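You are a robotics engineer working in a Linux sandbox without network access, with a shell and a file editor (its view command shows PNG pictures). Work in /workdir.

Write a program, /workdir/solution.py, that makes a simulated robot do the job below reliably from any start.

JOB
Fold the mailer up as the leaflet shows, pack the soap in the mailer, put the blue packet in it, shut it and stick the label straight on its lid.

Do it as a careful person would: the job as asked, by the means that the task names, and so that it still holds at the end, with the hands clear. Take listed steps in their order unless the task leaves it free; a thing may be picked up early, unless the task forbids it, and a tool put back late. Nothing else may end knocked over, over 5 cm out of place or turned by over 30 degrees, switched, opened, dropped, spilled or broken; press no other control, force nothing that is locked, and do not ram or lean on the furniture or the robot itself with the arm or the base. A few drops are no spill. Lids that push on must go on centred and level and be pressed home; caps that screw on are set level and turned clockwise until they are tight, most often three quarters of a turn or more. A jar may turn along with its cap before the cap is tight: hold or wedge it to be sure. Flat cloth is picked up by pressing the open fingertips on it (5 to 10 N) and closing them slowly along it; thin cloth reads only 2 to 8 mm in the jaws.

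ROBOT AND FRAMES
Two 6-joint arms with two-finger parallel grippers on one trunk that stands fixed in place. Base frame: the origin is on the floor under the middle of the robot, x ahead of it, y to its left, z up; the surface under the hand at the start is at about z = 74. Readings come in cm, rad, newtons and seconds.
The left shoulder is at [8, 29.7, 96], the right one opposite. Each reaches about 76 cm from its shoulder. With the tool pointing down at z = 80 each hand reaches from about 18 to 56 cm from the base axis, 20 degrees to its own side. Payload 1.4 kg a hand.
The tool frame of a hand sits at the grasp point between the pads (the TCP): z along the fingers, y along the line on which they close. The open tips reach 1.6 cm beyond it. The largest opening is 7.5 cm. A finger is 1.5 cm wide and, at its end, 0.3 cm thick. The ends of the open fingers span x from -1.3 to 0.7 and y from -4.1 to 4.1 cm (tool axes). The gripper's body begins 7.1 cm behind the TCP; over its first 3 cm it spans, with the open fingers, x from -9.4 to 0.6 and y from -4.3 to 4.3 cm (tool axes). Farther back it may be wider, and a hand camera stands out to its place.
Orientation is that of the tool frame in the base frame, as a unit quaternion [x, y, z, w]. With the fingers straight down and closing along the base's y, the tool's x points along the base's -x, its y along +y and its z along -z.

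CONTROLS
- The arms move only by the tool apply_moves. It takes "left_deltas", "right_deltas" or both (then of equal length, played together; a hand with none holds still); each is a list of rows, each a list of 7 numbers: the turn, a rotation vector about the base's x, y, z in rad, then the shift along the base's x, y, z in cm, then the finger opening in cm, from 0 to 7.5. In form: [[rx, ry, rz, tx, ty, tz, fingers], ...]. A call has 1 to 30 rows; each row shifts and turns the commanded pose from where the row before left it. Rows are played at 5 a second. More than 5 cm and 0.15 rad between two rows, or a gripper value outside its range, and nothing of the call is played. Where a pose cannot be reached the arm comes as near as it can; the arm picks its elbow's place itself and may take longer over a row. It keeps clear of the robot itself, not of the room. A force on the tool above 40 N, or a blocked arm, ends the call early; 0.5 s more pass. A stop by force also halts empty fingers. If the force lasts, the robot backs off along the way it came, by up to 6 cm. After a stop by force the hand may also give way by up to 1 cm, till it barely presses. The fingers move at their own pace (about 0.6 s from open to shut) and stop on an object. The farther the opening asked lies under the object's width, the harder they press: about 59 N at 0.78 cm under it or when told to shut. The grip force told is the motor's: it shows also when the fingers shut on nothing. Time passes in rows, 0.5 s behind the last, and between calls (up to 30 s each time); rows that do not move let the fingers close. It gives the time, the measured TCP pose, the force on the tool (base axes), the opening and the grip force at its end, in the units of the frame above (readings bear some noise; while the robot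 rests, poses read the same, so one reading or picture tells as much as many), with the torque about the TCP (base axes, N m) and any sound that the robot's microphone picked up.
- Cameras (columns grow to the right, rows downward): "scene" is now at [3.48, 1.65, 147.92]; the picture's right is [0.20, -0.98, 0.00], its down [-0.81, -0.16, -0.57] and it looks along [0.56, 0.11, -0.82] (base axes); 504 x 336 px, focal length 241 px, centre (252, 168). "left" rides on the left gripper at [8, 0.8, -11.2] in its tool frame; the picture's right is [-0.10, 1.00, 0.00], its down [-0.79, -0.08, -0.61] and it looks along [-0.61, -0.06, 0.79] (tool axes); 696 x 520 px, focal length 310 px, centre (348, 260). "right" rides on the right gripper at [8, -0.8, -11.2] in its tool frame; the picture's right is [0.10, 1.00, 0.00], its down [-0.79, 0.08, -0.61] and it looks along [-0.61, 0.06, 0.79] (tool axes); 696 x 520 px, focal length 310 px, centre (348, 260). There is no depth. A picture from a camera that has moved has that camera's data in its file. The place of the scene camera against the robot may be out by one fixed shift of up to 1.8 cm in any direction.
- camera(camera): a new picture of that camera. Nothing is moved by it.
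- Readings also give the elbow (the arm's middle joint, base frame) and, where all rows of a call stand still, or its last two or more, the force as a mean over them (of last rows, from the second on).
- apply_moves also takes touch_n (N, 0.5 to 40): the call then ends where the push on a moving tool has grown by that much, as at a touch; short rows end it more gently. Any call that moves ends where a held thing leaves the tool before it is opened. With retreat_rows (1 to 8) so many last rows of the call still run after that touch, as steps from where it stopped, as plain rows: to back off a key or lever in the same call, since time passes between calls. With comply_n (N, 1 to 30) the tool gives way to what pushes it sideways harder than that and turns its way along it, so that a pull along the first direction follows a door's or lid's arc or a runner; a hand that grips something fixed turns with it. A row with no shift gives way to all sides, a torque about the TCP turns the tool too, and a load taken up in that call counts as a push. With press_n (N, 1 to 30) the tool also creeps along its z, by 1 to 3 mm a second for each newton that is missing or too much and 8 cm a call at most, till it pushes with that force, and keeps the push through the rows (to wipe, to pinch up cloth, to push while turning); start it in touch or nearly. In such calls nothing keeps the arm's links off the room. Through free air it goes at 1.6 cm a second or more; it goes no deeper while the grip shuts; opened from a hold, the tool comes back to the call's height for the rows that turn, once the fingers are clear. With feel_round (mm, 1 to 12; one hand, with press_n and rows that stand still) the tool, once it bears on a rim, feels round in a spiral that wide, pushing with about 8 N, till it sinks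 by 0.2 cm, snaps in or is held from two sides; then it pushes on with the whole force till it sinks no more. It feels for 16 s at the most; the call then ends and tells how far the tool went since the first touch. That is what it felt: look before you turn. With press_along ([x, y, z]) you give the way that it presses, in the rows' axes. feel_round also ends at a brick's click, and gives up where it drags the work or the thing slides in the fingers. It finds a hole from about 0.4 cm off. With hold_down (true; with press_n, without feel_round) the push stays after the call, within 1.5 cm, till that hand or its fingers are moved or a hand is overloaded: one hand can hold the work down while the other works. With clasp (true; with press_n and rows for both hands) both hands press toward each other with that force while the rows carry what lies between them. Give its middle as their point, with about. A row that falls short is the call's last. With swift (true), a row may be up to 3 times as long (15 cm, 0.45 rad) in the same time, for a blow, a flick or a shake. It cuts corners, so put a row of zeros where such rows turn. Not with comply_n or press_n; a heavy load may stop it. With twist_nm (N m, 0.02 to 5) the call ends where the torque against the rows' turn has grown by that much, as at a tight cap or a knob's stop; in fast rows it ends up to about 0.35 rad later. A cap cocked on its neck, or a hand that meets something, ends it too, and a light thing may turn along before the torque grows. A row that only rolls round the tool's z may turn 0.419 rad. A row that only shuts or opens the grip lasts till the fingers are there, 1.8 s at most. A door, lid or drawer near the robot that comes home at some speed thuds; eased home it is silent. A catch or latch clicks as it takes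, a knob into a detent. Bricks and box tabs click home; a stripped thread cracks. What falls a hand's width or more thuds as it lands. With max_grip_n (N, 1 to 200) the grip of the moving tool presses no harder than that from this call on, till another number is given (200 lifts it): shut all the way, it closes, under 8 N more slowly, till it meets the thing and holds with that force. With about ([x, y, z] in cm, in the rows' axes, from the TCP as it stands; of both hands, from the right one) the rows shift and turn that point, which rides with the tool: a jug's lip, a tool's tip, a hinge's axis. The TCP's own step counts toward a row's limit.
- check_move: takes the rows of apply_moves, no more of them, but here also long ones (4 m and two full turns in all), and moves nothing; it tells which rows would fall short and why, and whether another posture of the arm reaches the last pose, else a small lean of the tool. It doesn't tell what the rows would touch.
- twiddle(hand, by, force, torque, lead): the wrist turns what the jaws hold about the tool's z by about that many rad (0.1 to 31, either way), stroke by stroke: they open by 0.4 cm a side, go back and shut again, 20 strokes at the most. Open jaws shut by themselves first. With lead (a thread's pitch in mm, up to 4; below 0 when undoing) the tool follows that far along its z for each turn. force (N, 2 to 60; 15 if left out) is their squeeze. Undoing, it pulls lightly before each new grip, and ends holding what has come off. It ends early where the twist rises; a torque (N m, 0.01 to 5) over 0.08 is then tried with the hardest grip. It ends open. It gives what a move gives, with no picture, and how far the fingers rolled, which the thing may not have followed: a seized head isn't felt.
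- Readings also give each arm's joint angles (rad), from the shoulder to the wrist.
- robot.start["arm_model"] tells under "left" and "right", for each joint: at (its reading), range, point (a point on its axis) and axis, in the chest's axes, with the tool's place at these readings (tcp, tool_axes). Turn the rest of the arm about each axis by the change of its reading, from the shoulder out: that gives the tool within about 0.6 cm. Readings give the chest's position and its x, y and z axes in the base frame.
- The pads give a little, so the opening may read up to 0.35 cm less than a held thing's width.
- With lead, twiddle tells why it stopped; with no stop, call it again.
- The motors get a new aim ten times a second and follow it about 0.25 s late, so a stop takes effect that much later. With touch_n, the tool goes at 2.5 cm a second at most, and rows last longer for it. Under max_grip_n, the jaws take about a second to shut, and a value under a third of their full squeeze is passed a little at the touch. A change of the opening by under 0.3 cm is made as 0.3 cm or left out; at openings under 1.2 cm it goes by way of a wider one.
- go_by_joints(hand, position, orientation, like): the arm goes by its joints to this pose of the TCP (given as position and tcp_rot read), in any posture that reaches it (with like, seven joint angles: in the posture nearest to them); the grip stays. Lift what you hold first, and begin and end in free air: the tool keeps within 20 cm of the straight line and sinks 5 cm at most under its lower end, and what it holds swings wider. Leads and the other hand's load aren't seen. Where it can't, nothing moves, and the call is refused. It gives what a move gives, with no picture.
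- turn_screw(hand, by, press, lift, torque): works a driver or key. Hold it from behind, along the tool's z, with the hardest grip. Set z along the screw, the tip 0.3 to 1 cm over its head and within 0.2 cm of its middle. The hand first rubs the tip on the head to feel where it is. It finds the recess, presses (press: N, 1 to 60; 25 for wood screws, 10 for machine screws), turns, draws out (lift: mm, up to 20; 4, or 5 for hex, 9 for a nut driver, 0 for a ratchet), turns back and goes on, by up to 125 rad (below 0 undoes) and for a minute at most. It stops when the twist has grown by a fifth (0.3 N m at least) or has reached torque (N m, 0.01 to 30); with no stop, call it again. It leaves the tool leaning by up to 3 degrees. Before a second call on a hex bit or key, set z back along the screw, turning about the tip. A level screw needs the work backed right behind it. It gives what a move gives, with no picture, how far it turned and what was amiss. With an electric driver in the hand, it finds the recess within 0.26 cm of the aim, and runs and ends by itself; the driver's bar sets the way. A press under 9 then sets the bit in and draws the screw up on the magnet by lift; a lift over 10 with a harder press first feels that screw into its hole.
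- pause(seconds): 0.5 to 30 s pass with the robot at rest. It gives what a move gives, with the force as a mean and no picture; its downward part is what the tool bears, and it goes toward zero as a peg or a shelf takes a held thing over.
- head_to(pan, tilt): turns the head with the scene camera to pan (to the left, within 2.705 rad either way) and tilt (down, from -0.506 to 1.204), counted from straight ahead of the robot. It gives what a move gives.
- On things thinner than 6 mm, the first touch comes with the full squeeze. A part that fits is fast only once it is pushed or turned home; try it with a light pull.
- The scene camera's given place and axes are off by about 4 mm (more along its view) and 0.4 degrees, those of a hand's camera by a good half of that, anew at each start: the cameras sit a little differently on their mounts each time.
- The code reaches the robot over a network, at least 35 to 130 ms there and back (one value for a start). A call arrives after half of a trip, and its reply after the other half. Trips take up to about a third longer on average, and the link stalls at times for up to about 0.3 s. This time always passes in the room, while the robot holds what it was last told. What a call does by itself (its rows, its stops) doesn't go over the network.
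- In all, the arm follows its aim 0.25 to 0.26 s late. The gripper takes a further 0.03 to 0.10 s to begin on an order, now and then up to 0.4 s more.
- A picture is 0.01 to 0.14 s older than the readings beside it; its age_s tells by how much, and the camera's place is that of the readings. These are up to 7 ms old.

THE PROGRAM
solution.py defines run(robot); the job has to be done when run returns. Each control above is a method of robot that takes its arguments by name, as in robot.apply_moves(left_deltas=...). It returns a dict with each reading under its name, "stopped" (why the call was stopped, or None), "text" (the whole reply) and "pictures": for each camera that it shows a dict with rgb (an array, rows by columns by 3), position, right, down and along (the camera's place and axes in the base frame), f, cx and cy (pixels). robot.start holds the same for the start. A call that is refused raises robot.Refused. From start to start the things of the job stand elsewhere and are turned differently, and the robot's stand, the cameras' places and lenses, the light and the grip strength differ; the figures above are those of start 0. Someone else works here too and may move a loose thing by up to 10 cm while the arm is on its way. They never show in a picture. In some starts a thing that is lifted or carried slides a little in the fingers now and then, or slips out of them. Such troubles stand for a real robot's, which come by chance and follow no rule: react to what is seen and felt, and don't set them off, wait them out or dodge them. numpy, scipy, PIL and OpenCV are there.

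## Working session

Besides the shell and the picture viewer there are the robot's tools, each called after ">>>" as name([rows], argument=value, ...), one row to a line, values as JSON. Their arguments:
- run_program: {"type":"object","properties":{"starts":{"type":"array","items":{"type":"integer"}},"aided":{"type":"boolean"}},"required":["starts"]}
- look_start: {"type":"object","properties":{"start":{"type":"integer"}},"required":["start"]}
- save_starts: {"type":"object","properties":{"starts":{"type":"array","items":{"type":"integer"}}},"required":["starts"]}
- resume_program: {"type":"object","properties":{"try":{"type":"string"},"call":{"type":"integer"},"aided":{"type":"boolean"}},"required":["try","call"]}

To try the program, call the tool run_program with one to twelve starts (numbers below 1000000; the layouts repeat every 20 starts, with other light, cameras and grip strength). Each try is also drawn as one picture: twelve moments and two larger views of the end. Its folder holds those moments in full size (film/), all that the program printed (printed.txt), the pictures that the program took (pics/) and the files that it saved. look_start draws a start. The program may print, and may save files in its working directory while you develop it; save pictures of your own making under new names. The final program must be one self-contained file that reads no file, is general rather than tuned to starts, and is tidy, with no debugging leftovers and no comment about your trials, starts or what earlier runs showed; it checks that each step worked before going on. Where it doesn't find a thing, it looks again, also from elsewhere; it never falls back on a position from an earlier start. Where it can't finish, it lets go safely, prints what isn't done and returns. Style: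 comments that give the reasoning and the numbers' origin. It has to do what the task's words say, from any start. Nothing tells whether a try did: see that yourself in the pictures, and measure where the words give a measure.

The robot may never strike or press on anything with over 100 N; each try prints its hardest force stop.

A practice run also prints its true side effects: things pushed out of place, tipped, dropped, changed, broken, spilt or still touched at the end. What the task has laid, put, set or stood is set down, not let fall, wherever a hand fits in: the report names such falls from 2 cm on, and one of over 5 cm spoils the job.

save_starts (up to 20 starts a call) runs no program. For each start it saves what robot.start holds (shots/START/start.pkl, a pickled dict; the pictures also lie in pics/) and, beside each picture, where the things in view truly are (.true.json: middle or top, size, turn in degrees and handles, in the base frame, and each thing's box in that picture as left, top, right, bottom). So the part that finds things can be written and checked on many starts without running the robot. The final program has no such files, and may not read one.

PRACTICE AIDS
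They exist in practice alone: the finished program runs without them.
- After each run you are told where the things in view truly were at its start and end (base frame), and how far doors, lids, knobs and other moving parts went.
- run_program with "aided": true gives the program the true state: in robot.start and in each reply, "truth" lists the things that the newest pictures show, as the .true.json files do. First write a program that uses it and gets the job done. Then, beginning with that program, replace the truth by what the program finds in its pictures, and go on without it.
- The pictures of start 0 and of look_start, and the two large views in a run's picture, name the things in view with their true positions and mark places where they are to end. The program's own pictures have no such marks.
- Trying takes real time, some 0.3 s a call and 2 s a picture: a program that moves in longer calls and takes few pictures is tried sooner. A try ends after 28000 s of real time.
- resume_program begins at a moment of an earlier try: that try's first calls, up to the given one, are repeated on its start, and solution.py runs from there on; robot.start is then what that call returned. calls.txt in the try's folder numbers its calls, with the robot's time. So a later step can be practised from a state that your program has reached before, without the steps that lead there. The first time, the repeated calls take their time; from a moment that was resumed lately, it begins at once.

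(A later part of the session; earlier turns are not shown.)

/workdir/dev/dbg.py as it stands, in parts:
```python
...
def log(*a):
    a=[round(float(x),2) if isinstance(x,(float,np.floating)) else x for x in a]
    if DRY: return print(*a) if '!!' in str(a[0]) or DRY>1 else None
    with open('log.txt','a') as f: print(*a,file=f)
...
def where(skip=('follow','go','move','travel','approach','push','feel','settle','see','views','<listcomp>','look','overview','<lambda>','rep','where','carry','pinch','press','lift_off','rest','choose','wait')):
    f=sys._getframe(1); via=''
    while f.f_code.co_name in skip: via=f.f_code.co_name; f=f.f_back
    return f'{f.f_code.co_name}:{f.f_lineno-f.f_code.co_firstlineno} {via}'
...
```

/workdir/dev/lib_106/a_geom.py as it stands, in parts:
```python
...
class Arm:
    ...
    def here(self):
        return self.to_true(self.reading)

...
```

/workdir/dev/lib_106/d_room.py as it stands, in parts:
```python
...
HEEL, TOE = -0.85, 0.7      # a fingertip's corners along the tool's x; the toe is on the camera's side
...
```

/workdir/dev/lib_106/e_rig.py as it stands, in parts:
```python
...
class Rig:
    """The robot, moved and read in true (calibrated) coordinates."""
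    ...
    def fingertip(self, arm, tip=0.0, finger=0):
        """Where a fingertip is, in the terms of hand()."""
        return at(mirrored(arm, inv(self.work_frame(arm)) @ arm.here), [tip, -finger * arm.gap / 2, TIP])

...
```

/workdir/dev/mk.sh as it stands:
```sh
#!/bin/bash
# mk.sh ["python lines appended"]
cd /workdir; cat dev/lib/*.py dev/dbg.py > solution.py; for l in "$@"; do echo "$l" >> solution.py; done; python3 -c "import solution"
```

View /workdir/v/a.png

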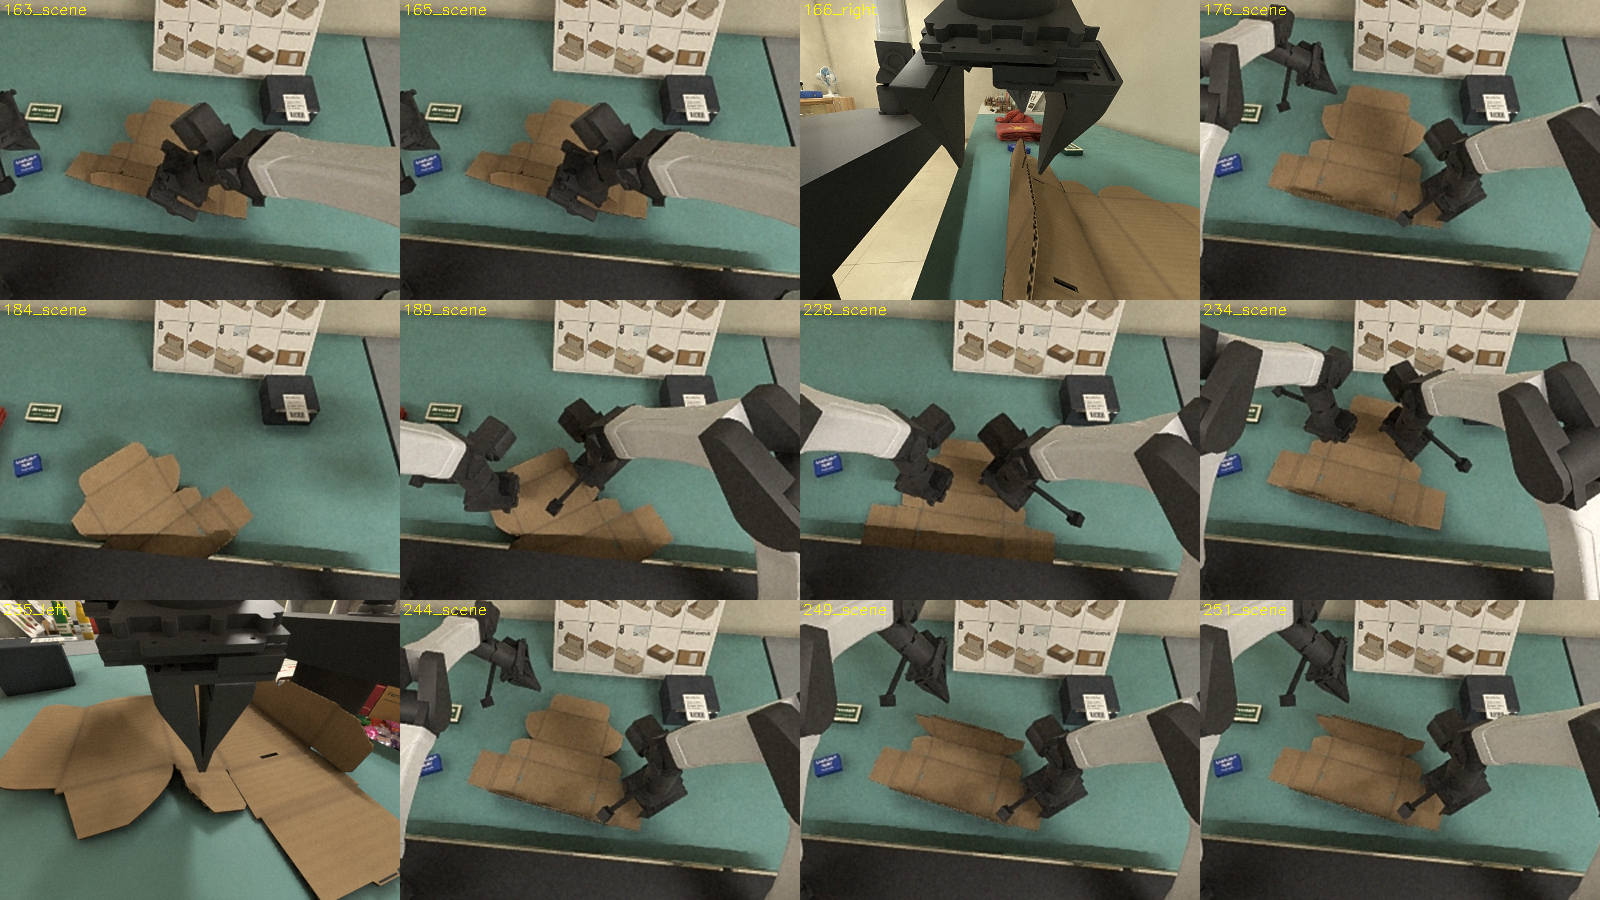

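```bash
cd /workdir; cat > dev/peek.py <<'EOF'
def run(robot):
    s=robot.start
    print(s['stopped']); print(s['text'][:900])
    r=robot.camera(camera='scene'); robot.camera(camera='left'); robot.camera(camera='right')
    print([(t['name'][7:],t.get('now'),t['centre'],t.get('yaw'),t.get('tilt')) for t in r['truth'] if t['name'] in('mailer','mailer lid','mailer back wall','mailer tuck flap','mailer front wall','mailer right lid wing')])
EOF
cp dev/peek.py solution.py
```

```text
(no output)
```

>>> resume_program(try="107_start283", call=149, aided=true)

```text
start 283: the program ran to its end; ended at 311 s after 3 calls; force stops 1, the hardest at 40 N; side effects: pk box right inner is still touched; picture: runs/108_start283/film.png
truly, at the start (base frame, cm): mailer middle [37.1, 0.1, 74.1], turned -84.0 degrees; soap middle [57.1, 25.3, 74.9], turned -99.0 degrees; mailer inside top [37.5, 0.1, 74.3], turned -84.0 degrees; blue packet middle [35.8, 36.7, 74.8], turned -66.0 degrees; label middle [54.3, -26.1, 81.5], turned -86.0 degrees; mailer right front ear middle [30.6, -11.9, 74.1], turned to -0.0 degrees (shut 90.0, open 0.0); mailer right outer wall middle [38.3, -11.8, 74.1], turned to -0.0 degrees (shut 90.0, open 0.0); mailer right wall top middle [38.7, -14.8, 74.1], turned to -0.0 degrees (shut 90.0, open 0.0); mailer front wall middle [29.3, -0.7, 74.1], turned to 0.0 degrees (shut 90.0, open 0.0); mailer right inner wall middle [39.0, -17.7, 74.1], turned to 0.0 degrees (shut 90.0, open 0.0); mailer right back ear middle [45.9, -10.2, 74.1], turned to 0.0 degrees (shut 90.0, open 0.0); mailer back wall middle [44.8, 0.9, 74.1], turned to -0.0 degrees (shut 90.0, open 0.0); folded red t-shirt middle [41.9, 55.5, 77.1], turned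 -89.0 degrees; mailer left front ear middle [28.3, 10.4, 74.1], turned to -0.0 degrees (shut 90.0, open 0.0); mailer right lid wing middle [53.6, -8.3, 74.1], turned to 0.0 degrees (shut 90.0, open 0.0); mailer left outer wall middle [35.8, 12.0, 74.1], turned to -0.0 degrees (shut 90.0, open 0.0)
truly, at the end (base frame, cm): mailer middle [18.5, 1.4, 74.1], turned -48.0 degrees; soap middle [50.8, 36.8, 74.9], turned -89.0 degrees; mailer inside top [18.8, 1.7, 74.3], turned -48.0 degrees; blue packet middle [35.8, 36.7, 74.8], turned -66.0 degrees; label middle [54.3, -26.1, 81.5], turned -86.0 degrees; mailer right inner wall middle [30.4, -12.0, 74.2], turned to 0.3 degrees (shut 90.0, open 0.0); mailer right wall top middle [28.5, -9.8, 74.2], turned to -0.2 degrees (shut 90.0, open 0.0); mailer right outer wall middle [26.5, -7.6, 74.2], turned to 0.0 degrees (shut 90.0, open 0.0); mailer right front ear middle [21.9, -10.6, 76.6], turned to -1.3 degrees (shut 90.0, open 0.0); mailer tuck flap middle [32.9, 14.3, 84.5], turned to 0.7 degrees (shut 90.0, open 0.0); mailer right back ear middle [31.4, -2.2, 75.6], turned to -1.3 degrees (shut 90.0, open 0.0); mailer right lid wing middle [35.3, 2.9, 80.2], turned to 0.0 degrees (shut 90.0, open 0.0); mailer lid middle [28.6, 10.4, 80.2], turned to 0.7 degrees (shut 90.0, open 0.0); mailer front wall middle [14.5, -2.2, 76.8], turned to 84.4 degrees (shut 90.0, open 0.0); mailer back wall middle [24.0, 6.3, 75.7], turned to 35.7 degrees (shut 90.0, open 0.0); mailer left lid wing middle [21.9, 18.0, 80.2], turned to 0.0 degrees (shut 90.0, open 0.0)
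truly, parts that move: mailer right front ear turns from 90 (shut) to 0 (open) degrees: -0 at the start, -11.8 to -0 on the way, -1.3 at the end; mailer right outer wall turns from 90 (shut) to 0 (open) degrees: -0 at the start, -0 to 1 on the way, 0 at the end; mailer right wall top turns from 90 (shut) to 0 (open) degrees: -0 at the start, -0.2 to -0 on the way, -0.2 at the end; mailer front wall turns from 90 (shut) to 0 (open) degrees: 0 at the start, 0 to 142 on the way, 84.4 at the end; mailer right inner wall turns from 90 (shut) to 0 (open) degrees: 0 at the start, -0.1 to 0.3 on the way, 0.3 at the end; mailer right back ear turns from 90 (shut) to 0 (open) degrees: 0 at the start, -1.3 to 0 on the way, -1.3 at the end; mailer back wall turns from 90 (shut) to 0 (open) degrees: -0 at the start, -0 to 57.8 on the way, 35.7 at the end; mailer left front ear turns from 90 (shut) to 0 (open) degrees: -0 at the start, -11.8 to -0 on the way, -1.3 at the end
stopped in row 25 (right hand): the force on the tool passed its limit at 40 N (the readings are from after the stop); the commanded pose is now the measured one
time: 310.2
left_position: [39.37, 10.47, 91.08]
left_tcp_rot: [0.093, 0.977, -0.192, 0.01]
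left_ft_force: [-1.0, 0.0, -0.7]
left_wrist_torque: [0.0, -0.08, -0.04]
left_finger_gap: 0.0
left_grasp_force: 27.4
left_joint angles: [0.354, 0.51, 0.0, 1.503, 1.007, 1.204, 0.187]
left_elbow: [19.9, 24.81, 119.1]
right_position: [28.78, -11.88, 76.02]
right_tcp_rot: [0.44, 0.898, -0.018, -0.009]
right_ft_force: [-1.0, 0.2, 1.0]
right_wrist_torque: [-0.01, 0.02, 0.01]
right_finger_gap: 4.46
right_grasp_force: 0.2
right_joint angles: [0.525, 0.482, 0.0, 2.206, 0.496, 1.576, 1.435]
right_elbow: [18.29, -22.9, 119.38]
left joints allow a turn about the tool's z of: [2.269, -1.92]
chest position: [0.0, 0.0, 96.0]
chest axes: [[1.0, 0.0, 0.0], [0.0, 1.0, 0.0], [0.0, 0.0, 1.0]]
head pan, tilt: [0.098, 1.051]
stops so far: 1, the hardest at 40 N
stopped in row 25 (right hand): the force on the tool pass
[('', None, [18.5, 1.4, 74.2], -48.0, 0), ('tuck flap', 0.7, [32.9, 14.2, 84.6], None, None), ('right lid wing', 0.0, [35.3, 2.8, 80.3], None, None), ('lid', 0.7, [28.6, 10.4, 80.2], None, None), ('front wall', 85.0, [14.5, -2.2, 76.8], None, None), ('back wall', 35.9, [24.0, 6.3, 75.7], None, None)]
```

```bash
cd /workdir; cat > dev/x10.py <<'EOF'
_f2=Rig.follow
def follow(s,ways,speed=10.0,**o):
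    w=where()
    if w.startswith('fold_back') and len(ways.get(s.left,()))>12:
        way=ways[s.left]; log('   holdF',s.right.force,s.right.gap,s.fingertip(s.right,TOE),s.right.here[:3,2])
        for k in range(0,len(way),2):
            r=_f2(s,{s.left:way[k:k+2]},speed,**o); log('   holdF',s.right.force,'L',s.left.force,s.fingertip(s.right,TOE))
            if r: return r
        return None
    return _f2(s,ways,speed,**o)
Rig.follow=follow
EOF
dev/mk.sh "$(cat dev/x10.py)" "UNTIL=3" "TRIES=2"; sed -n 150,192p dev/lib/f_tray.py
```

```text
RAISING = [under_tuck(angle) for angle in range(14, 70, 11)]        # any farther, the lid meets the holding arm
BENT = 18       # a lid bent up this far can rock the front edge high enough for a finger to pass under


def scoop_lid(rig, arm):
    rig.engage(arm)
    # The fingertip has to skim the table, so feel where that is.
    rig.move(arm, [scoop(0.7, 3), scoop(0.7, 0.6)])
    rig.settle(arm, placed(arm.anchor, arm, [scoop(0.7, 0.6)])[0][0])
    rig.feel(arm, shift(z=-1.3) @ arm.aim, 4, 0.7)
    table = arm.anchor @ shift(z=rig.fingertip(arm, HEEL, 1)[2])
    rig.press(rig.other(arm), 30)       # anew, for a stop ends the other hand's push too
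    # It leaves the table slowly: only then does its push pass from the table to the edge.
    for rows, speed in ([(0.7, -0.3), (0.7, -0.3), (-2.1, -0.3)], 1.5), (SCOOPING[:1], 0.5), (SCOOPING[1:], 3.5):
        rig.follow({arm: placed(table, arm, [scoop(*row) for row in rows]) + [STAY]}, speed)
    rig.move(arm, RAISING)
    rig.wait(2.5)
    rig.move(arm, RAISING[:0:-1] + [under_tuck(24, 2.5), under_tuck(30, 4)])
    rig.see(["back"], [dict(back=24), dict(back=3)])


def lift_lid(rig):
    """Nothing of the flat blank can be gripped: first bend its whole lid up off the table."""
    left, right = rig.arms
    if rig.mailer["back"] > BENT:
        return
    slide_blank(rig, rig.sites["lift"])
    rig.approach(left, scoop(0.7, 3))
    rig.engage(left)
    # This far from the lid the hand can stand upright; leaning, it would push the blank sideways.
    hold(rig, right, [(4, -2.5), (5, -2)], [7], 12, [scoop(*row) for row in SCOOPING] + RAISING, [68])
    pinned = rig.see().frame
    for _ in range(3):
        scoop_lid(rig, left)
        if rig.mailer["back"] > BENT or not alike(rig.mailer.frame, pinned, 2, 5):
            break
    left.anchor = None
    rig.lift_off(right, 6)
    if rig.mailer["back"] <= BENT:
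        raise Failed("the lid did not come up")
```

>>> run_program(starts=[283,281], aided=true)

```text
start 283: the program ran to its end; ended at 325 s after 167 calls; force stops 0; side effects: none; picture: runs/109_start283/film.png
truly, at the start (base frame, cm): mailer middle [37.1, 0.1, 74.1], turned -84.0 degrees; soap middle [57.1, 25.3, 74.9], turned -99.0 degrees; mailer inside top [37.5, 0.1, 74.3], turned -84.0 degrees; blue packet middle [35.8, 36.7, 74.8], turned -66.0 degrees; label middle [54.3, -26.1, 81.5], turned -86.0 degrees; mailer right front ear middle [30.6, -11.9, 74.1], turned to -0.0 degrees (shut 90.0, open 0.0); mailer right outer wall middle [38.3, -11.8, 74.1], turned to -0.0 degrees (shut 90.0, open 0.0); mailer right wall top middle [38.7, -14.8, 74.1], turned to -0.0 degrees (shut 90.0, open 0.0); mailer front wall middle [29.3, -0.7, 74.1], turned to 0.0 degrees (shut 90.0, open 0.0); mailer right inner wall middle [39.0, -17.7, 74.1], turned to 0.0 degrees (shut 90.0, open 0.0); mailer right back ear middle [45.9, -10.2, 74.1], turned to 0.0 degrees (shut 90.0, open 0.0); mailer back wall middle [44.8, 0.9, 74.1], turned to -0.0 degrees (shut 90.0, open 0.0); folded red t-shirt middle [41.9, 55.5, 77.1], turned -89.0 degrees; mailer left front ear middle [28.3, 10.4, 74.1], turned to -0.0 degrees (shut 90.0, open 0.0); mailer right lid wing middle [53.6, -8.3, 74.1], turned to 0.0 degrees (shut 90.0, open 0.0); mailer left outer wall middle [35.8, 12.0, 74.1], turned to -0.0 degrees (shut 90.0, open 0.0)
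truly, at the end (base frame, cm): mailer middle [33.4, 5.4, 74.2], turned -99.0 degrees; soap middle [50.7, 36.9, 74.9], turned -180.0 degrees; mailer inside top [33.8, 5.4, 74.3], turned -99.0 degrees; blue packet middle [35.8, 36.7, 74.8], turned -66.0 degrees; label middle [54.3, -26.1, 81.5], turned -86.0 degrees; mailer right inner wall middle [30.7, -12.2, 74.1], turned to 0.3 degrees (shut 90.0, open 0.0); mailer right wall top middle [31.2, -9.4, 74.2], turned to -0.3 degrees (shut 90.0, open 0.0); mailer right outer wall middle [31.6, -6.4, 74.2], turned to 0.0 degrees (shut 90.0, open 0.0); mailer right front ear middle [26.4, -4.8, 76.6], turned to -1.3 degrees (shut 90.0, open 0.0); mailer right back ear middle [37.2, -6.5, 76.6], turned to -1.2 degrees (shut 90.0, open 0.0); mailer left lid wing middle [41.1, 14.5, 84.4], turned to 0.0 degrees (shut 90.0, open 0.0); mailer tuck flap middle [40.2, 4.4, 91.6], turned to -0.1 degrees (shut 90.0, open 0.0); mailer lid middle [39.6, 4.5, 84.4], turned to 3.4 degrees (shut 90.0, open 0.0); mailer right lid wing middle [38.1, -5.5, 84.5], turned to 0.0 degrees (shut 90.0, open 0.0); mailer left back ear middle [40.6, 15.7, 76.6], turned to -1.2 degrees (shut 90.0, open 0.0); mailer back wall middle [38.9, 4.6, 76.8], turned to 82.0 degrees (shut 90.0, open 0.0)
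truly, parts that move: mailer right front ear turns from 90 (shut) to 0 (open) degrees: -0 at the start, -12.1 to -0 on the way, -1.3 at the end; mailer right outer wall turns from 90 (shut) to 0 (open) degrees: -0 at the start, -0 to 2.7 on the way, 0 at the end; mailer right wall top turns from 90 (shut) to 0 (open) degrees: -0 at the start, -0.3 to 1.9 on the way, -0.3 at the end; mailer front wall turns from 90 (shut) to 0 (open) degrees: 0 at the start, 0 to 142.2 on the way, 84.4 at the end; mailer right inner wall turns from 90 (shut) to 0 (open) degrees: 0 at the start, 0 to 1.7 on the way, 0.3 at the end; mailer right back ear turns from 90 (shut) to 0 (open) degrees: 0 at the start, -7.9 to 0 on the way, -1.2 at the end; mailer back wall turns from 90 (shut) to 0 (open) degrees: -0 at the start, -0 to 121.2 on the way, 82 at the end; mailer left front ear turns from 90 (shut) to 0 (open) degrees: -0 at the start, -12.1 to -0 on the way, -1.3 at the end

start 281: the program ran to its end; ended at 393 s after 204 calls; force stops 0; side effects: none; picture: runs/109_start281/film.png
truly, at the start (base frame, cm): mailer middle [39.9, 10.6, 74.1], turned 81.0 degrees; soap middle [35.4, 48.8, 74.9], turned 86.0 degrees; mailer inside top [39.5, 10.7, 74.3], turned 81.0 degrees; blue packet middle [31.9, 33.8, 74.8], turned 36.0 degrees; label middle [34.0, -24.0, 81.5], turned -110.0 degrees; mailer left back ear middle [30.5, 0.7, 74.1], turned to 0.0 degrees (shut 90.0, open 0.0); mailer left lid wing middle [23.0, 3.1, 74.1], turned to 0.0 degrees (shut 90.0, open 0.0); mailer left wall top middle [37.5, -4.2, 74.1], turned to -0.0 degrees (shut 90.0, open 0.0); mailer left outer wall middle [38.0, -1.2, 74.1], turned to -0.0 degrees (shut 90.0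, open 0.0); mailer left inner wall middle [37.1, -7.0, 74.1], turned to -0.0 degrees (shut 90.0, open 0.0); mailer back wall middle [32.1, 11.8, 74.1], turned to -0.0 degrees (shut 90.0, open 0.0); mailer lid middle [24.6, 13.0, 74.1], turned to -0.0 degrees (shut 90.0, open 0.0); mailer right inner wall middle [42.7, 28.3, 74.1], turned to 0.0 degrees (shut 90.0, open 0.0); mailer right back ear middle [34.1, 22.9, 74.1], turned to 0.0 degrees (shut 90.0, open 0.0); mailer right wall top middle [42.2, 25.4, 74.1], turned to -0.0 degrees (shut 90.0, open 0.0); mailer right lid wing middle [26.1, 23.0, 74.1], turned to 0.0 degrees (shut 90.0, open 0.0)
truly, at the end (base frame, cm): mailer middle [31.2, 8.5, 74.2], turned -91.0 degrees; soap middle [35.4, 48.8, 74.9], turned 86.0 degrees; mailer inside top [31.6, 8.5, 74.3], turned -91.0 degrees; blue packet middle [46.4, 41.0, 74.8], turned 45.0 degrees; label middle [34.0, -24.0, 81.5], turned -110.0 degrees; mailer right inner wall middle [30.8, -9.4, 74.2], turned to 0.2 degrees (shut 90.0, open 0.0); mailer right wall top middle [30.8, -6.5, 74.2], turned to -0.2 degrees (shut 90.0, open 0.0); mailer right outer wall middle [30.9, -3.5, 74.2], turned to 0.0 degrees (shut 90.0, open 0.0); mailer right front ear middle [25.4, -2.6, 76.6], turned to -1.2 degrees (shut 90.0, open 0.0); mailer right back ear middle [36.5, -2.8, 76.6], turned to -1.1 degrees (shut 90.0, open 0.0); mailer tuck flap middle [38.6, 8.4, 91.6], turned to -0.7 degrees (shut 90.0, open 0.0); mailer left lid wing middle [37.9, 18.5, 84.4], turned to 0.0 degrees (shut 90.0, open 0.0); mailer lid middle [37.7, 8.4, 84.4], turned to 1.4 degrees (shut 90.0, open 0.0); mailer right lid wing middle [37.4, -1.7, 84.4], turned to 0.0 degrees (shut 90.0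, open 0.0); mailer left back ear middle [37.0, 19.6, 76.6], turned to -1.1 degrees (shut 90.0, open 0.0); mailer back wall middle [36.7, 8.4, 76.8], turned to 81.7 degrees (shut 90.0, open 0.0)
truly, parts that move: mailer left back ear turns from 90 (shut) to 0 (open) degrees: 0 at the start, -1.1 to 0 on the way, -1.1 at the end; mailer left lid wing turns from 90 (shut) to 0 (open) degrees: 0 at the start, 0 to 0 on the way, 0 at the end; mailer left wall top turns from 90 (shut) to 0 (open) degrees: -0 at the start, -0 to 0.1 on the way, 0.1 at the end; mailer left outer wall turns from 90 (shut) to 0 (open) degrees: -0 at the start, -0 to 0.7 on the way, 0.7 at the end; mailer left inner wall turns from 90 (shut) to 0 (open) degrees: -0 at the start, -0 to -0 on the way, 0 at the end; mailer back wall turns from 90 (shut) to 0 (open) degrees: -0 at the start, -0 to 120.5 on the way, 81.7 at the end; mailer lid turns from 90 (shut) to 0 (open) degrees: -0 at the start, -0.1 to 14.3 on the way, 1.4 at the end; mailer right inner wall turns from 90 (shut) to 0 (open) degrees: 0 at the start, -0.1 to 1.9 on the way, 0.2 at the end
```

```bash
cd /workdir; for s in 283 281; do sed -n '/STEP 3/,$p' runs/109_start$s/log.txt | cut -c1-170 | grep -v "^[0-9]* follow:" ; done; grep -h "hold:11 press R" runs/10[5]_start*/log.txt | cut -c1-80 | tail -20
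```

```text
STEP 3 folding the back wall call 137 t=269 real=310
   SEE see_walls:2 138s,139r x=33.9(-0.1) y=5.4(+0.0) yaw=-99(-0.0) front=89(+5) back=25(+0) rock=24(-1) mis=0.000 1s |
   holdF [ 1.3  0.5 -0.2] 6.53 [ 5.81 -5.05 10.53] [ 0.06  0.56 -0.82]
272 fold_back:6 approach L |
   holdF [ 0.1 -0.2 -0.9] L [-1.5 -0.5  0.2] [ 5.84 -5.06 10.5 ]
274 fold_back:6 approach L |
   holdF [-0.3  0.6 -0.7] L [-2.   1.2  0.4] [ 5.84 -5.06 10.5 ]
274 fold_back:6 approach L |
   holdF [ 0.2  0.3 -0.7] L [-0.7 -0.5 -0.6] [ 5.84 -5.06 10.5 ]
276 fold_back:6 approach L |
   holdF [ 0.1  1.4 -0.1] L [-2.5 -0.2 -0.5] [ 5.84 -5.07 10.5 ]
277 fold_back:6 approach L |
   holdF [ 0.9  0.6 -0.3] L [-2.   0.  -0.5] [ 5.85 -5.06 10.5 ]
278 fold_back:6 approach L |
   holdF [-0.2  0.5  0.5] L [-2.1 -0.5  0. ] [ 5.84 -5.06 10.5 ]
279 fold_back:6 approach L |
   holdF [ 0.2  0.6 -0.7] L [-2.7  0.1  0.1] [ 5.84 -5.06 10.5 ]
280 fold_back:6 approach L |
   holdF [ 0.  -0.4  0. ] L [-3.2  0.   0.5] [ 5.85 -5.06 10.5 ]
291 hold:9 travel R |
292 hold:10 go R | x=33.5 tilt=1 z=0.1
294 hold:11 press R F-0,-1,8 |
295 hold:11 press R e-0.2,-0.1,0.4 F1,-2,17 |
296 hold:11 press R e-0.2,-0.1,0.5 F1,-2,20 |
297 hold:11 press R e-0.2,-0.2,0.6 F1,-3,25 |
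   SEE fold_back:10 155s x=34.0(+0.5) y=5.2(-0.2) yaw=-99(+0.0) front=85(+1) back=25 mis=0.000 0s |
   holdF [ 1.1 -2.9 24.8] 4.6 [17.68 -1.67  0.25] [ 0.05 -0.07 -1.  ]
298 fold_back:12 move L |
   holdF [ 1.1 -2.1 23.2] L [-3.2  0.3  1.4] [17.68 -1.67  0.25]
300 fold_back:12 move L | tilt=4 z=0.8 side+=2 back=33
   holdF [ 1.8 -4.  24.1] L [ 1.4 -0.5 -0.9] [17.67 -1.67  0.25]
302 fold_back:12 move L | tilt=6 z=1.4 lid=4 back=44
   holdF [ 1.1 -4.6 24.4] L [3.2 0.  0.1] [17.67 -1.67  0.25]
303 fold_back:12 move L e0.5,-0.1,-0.1 F4,1,1 | lid=8 back=60
   holdF [-0.1 -3.7 24.6] L [4.5 0.9 0.9] [17.67 -1.67  0.25]
305 fold_back:12 move L e0.6,0.2,-0.1 F4,1,0 | back=80
   holdF [ 1.3 -3.2 24.7] L [4.1 0.6 0.2] [17.67 -1.67  0.25]
306 fold_back:12 move L e0.5,-0.1,0.0 | tilt=0 z=0.1 side+=-0 back=100
   holdF [ 1.8 -3.2 24.5] L [ 0.7 -0.1  0. ] [17.67 -1.67  0.25]
308 fold_back:12 move L e0.4,-0.2,0.1 | back=121
   holdF [ 0.8 -2.2 23.5] L [0.1 0.9 1.4] [17.67 -1.67  0.25]
309 fold_back:12 move L e0.4,-0.1,0.1 | lid=16 be+=-3
   holdF [ 0.8 -3.3 24.8] L [ 2.6 -0.3  2.7] [17.67 -1.67  0.25]
320 fold_back:13 wait | lid=13 be+=-8
324 fold_back:14 move L | be+=-1 lid=3 back=82
   SEE fold_back:16 166s x=33.9(+0.5) y=5.2(-0.2) yaw=-99(-0.1) front=73 back=84(+2) mis=0.000 0s |
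325 fold_back:17 lift_off R |
DONE x=33.5 y=5.6 yaw=-98.0 back=82 front=84 lid=3
UNTIL call 167
END 325.0 real 375
STEP 3 folding the back wall call 175 t=340 real=412
   SEE see_walls:2 176s,177r x=30.8(-1.1) y=9.2(+0.7) yaw=-91(+1.1) front=92(+8) back=24(-1) rock=24(-2) mis=0.000 1s |
   holdF [-0.2  0.3  0.1] 6.45 [ 5.54 -5.25 10.77] [-0.02  0.57 -0.82]
343 fold_back:6 approach L |
   holdF [ 0.7 -0.2 -0.8] L [-1.  -0.9 -0.3] [ 5.53 -5.23 10.77]
344 fold_back:6 approach L |
   holdF [-0.1 -0.2 -0.1] L [-0.8  0.4  0.3] [ 5.53 -5.23 10.78]
345 fold_back:6 approach L |
   holdF [-0.3 -0.2 -0.1] L [-0.7 -0.7  0.2] [ 5.53 -5.22 10.78]
346 fold_back:6 approach L |
   holdF [ 0.2 -0.1 -1.2] L [-0.8 -0.5  0.1] [ 5.52 -5.22 10.79]
346 fold_back:6 approach L |
   holdF [-0.4  1.3 -1.1] L [-2.7 -0.3 -0.3] [ 5.53 -5.21 10.79]
348 fold_back:6 approach L |
   holdF [ 0.   0.1 -0.5] L [-2.4 -1.1  0. ] [ 5.52 -5.21 10.8 ]
348 fold_back:6 approach L |
   holdF [-0.3  0.7  0.1] L [ 0.8  0.1 -0.1] [ 5.52 -5.21 10.8 ]
358 hold:9 travel R |
360 hold:10 go R | x=31.4 tilt=1 z=0.1
362 hold:11 press R |
363 hold:11 press R F0,-1,14 |
364 hold:11 press R e-0.3,-0.0,0.5 F0,-1,18 |
365 hold:11 press R e-0.4,-0.0,0.6 F2,-1,23 |
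   SEE fold_back:10 192s x=30.6(-0.8) y=9.0(+0.6) yaw=-91(+0.8) front=92(+8) back=26 mis=0.000 0s |
   holdF [ 1.9 -0.8 23.4] 4.44 [17.49 -1.89  0.08] [ 0.06 -0.06 -1.  ]
366 fold_back:12 move L |
   holdF [ 1.8 -1.2 23.5] L [0.3 0.3 1.4] [17.49 -1.89  0.08]
368 fold_back:12 move L | tilt=4 z=0.8 side+=2 back=33
   holdF [ 2.1 -1.8 24.2] L [ 2.1  0.5 -0.6] [17.48 -1.88  0.08]
370 fold_back:12 move L | tilt=6 z=1.2 lid=4 back=45
   holdF [ 1.3 -2.  23.8] L [ 0.7 -0.1 -0.7] [17.48 -1.89  0.08]
371 fold_back:12 move L e0.5,-0.1,0.1 | rim+=2 lid=8 back=61
   holdF [ 2.4 -2.1 22.9] L [ 3.1  0.8 -0.4] [17.48 -1.89  0.08]
372 fold_back:12 move L e0.6,0.2,0.1 | back=80
   holdF [ 3.  -1.8 23.7] L [2.1 1.1 0.2] [17.47 -1.9   0.08]
374 fold_back:12 move L e0.4,-0.1,0.2 | tilt=0 z=0.1 rim+=-0 side+=-0 back=100
   holdF [ 1.2 -1.8 23.8] L [1.3 0.5 1.1] [17.46 -1.9   0.08]
375 fold_back:12 move L e0.6,-0.2,0.1 | back=120
   holdF [ 2.  -1.1 23.6] L [2.5 0.4 1.2] [17.45 -1.9   0.08]
377 fold_back:12 move L e0.6,-0.2,0.2 F1,1,5 | lid=14 be+=-3
   holdF [ 2.3 -1.6 23.5] L [1.4 0.6 5. ] [17.45 -1.9   0.08]
387 fold_back:13 wait | lid=11 be+=-8
391 fold_back:14 move L | be+=-1 lid=1 back=82
   SEE fold_back:16 203s x=30.4(-0.8) y=9.1(+0.5) yaw=-90(+0.9) front=92 back=82(+0) mis=0.000 0s |
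392 fold_back:17 lift_off R |
DONE x=31.4 y=8.7 yaw=-91.0 back=82 front=84
UNTIL call 204
END 392.5 real 475
315 hold:11 press R e-0.2,-0.1,0.4 F1,-2,26 |
208 hold:11 press R |
210 hold:11 press R |
211 hold:11 press R F-1,-0,8 |
212 hold:11 press R e0.1,0.2,0.4 F-0,-0,8 |
213 hold:11 press R e0.0,0.2,0.4 F0,-1,11 |
342 hold:11 press R F-1,-1,7 |
344 hold:11 press R F1,-2,14 |
345 hold:11 press R e-0.3,-0.1,0.4 F1,-2,20 |
346 hold:11 press R e-0.3,-0.1,0.5 F1,-2,24 |
236 hold:11 press R |
237 hold:11 press R |
238 hold:11 press R e-0.0,0.0,0.4 |
239 hold:11 press R e-0.0,0.1,0.5 F-0,0,6 |
240 hold:11 press R e-0.1,0.1,0.6 F-1,-0,8 |
240 hold:11 press R e-0.1,0.1,0.7 F2,1,11 |
366 hold:11 press R F-0,-1,5 |
368 hold:11 press R F1,-3,19 |
368 hold:11 press R e-0.3,-0.1,0.4 F2,-2,22 |
369 hold:11 press R e-0.3,-0.1,0.5 F2,-3,25 |
```

```bash
cd /workdir && cat dev/final.sh && dev/final.sh && md5sum solution.py dev/solution_106.py && wc -l solution.py && ls dev/lib && diff -r dev/lib dev/lib_106 && echo same
```

```text
#!/bin/bash
cd /workdir; cat dev/lib/*.py | python3 -c "import sys; open('solution.py','w').write(sys.stdin.read().rstrip()+'\n')"; python3 -c "import solution"; wc -l solution.py; md5sum solution.py
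2508 solution.py
053e435ec2e185600ac5cfed2952f283  solution.py
053e435ec2e185600ac5cfed2952f283  solution.py
053e435ec2e185600ac5cfed2952f283  dev/solution_106.py
2508 solution.py
a_geom.py
b_mailer.py
c_vision.py
d_room.py
d_things.py
e_rig.py
f_tray.py
g_pack.py
h_main.py
same
```

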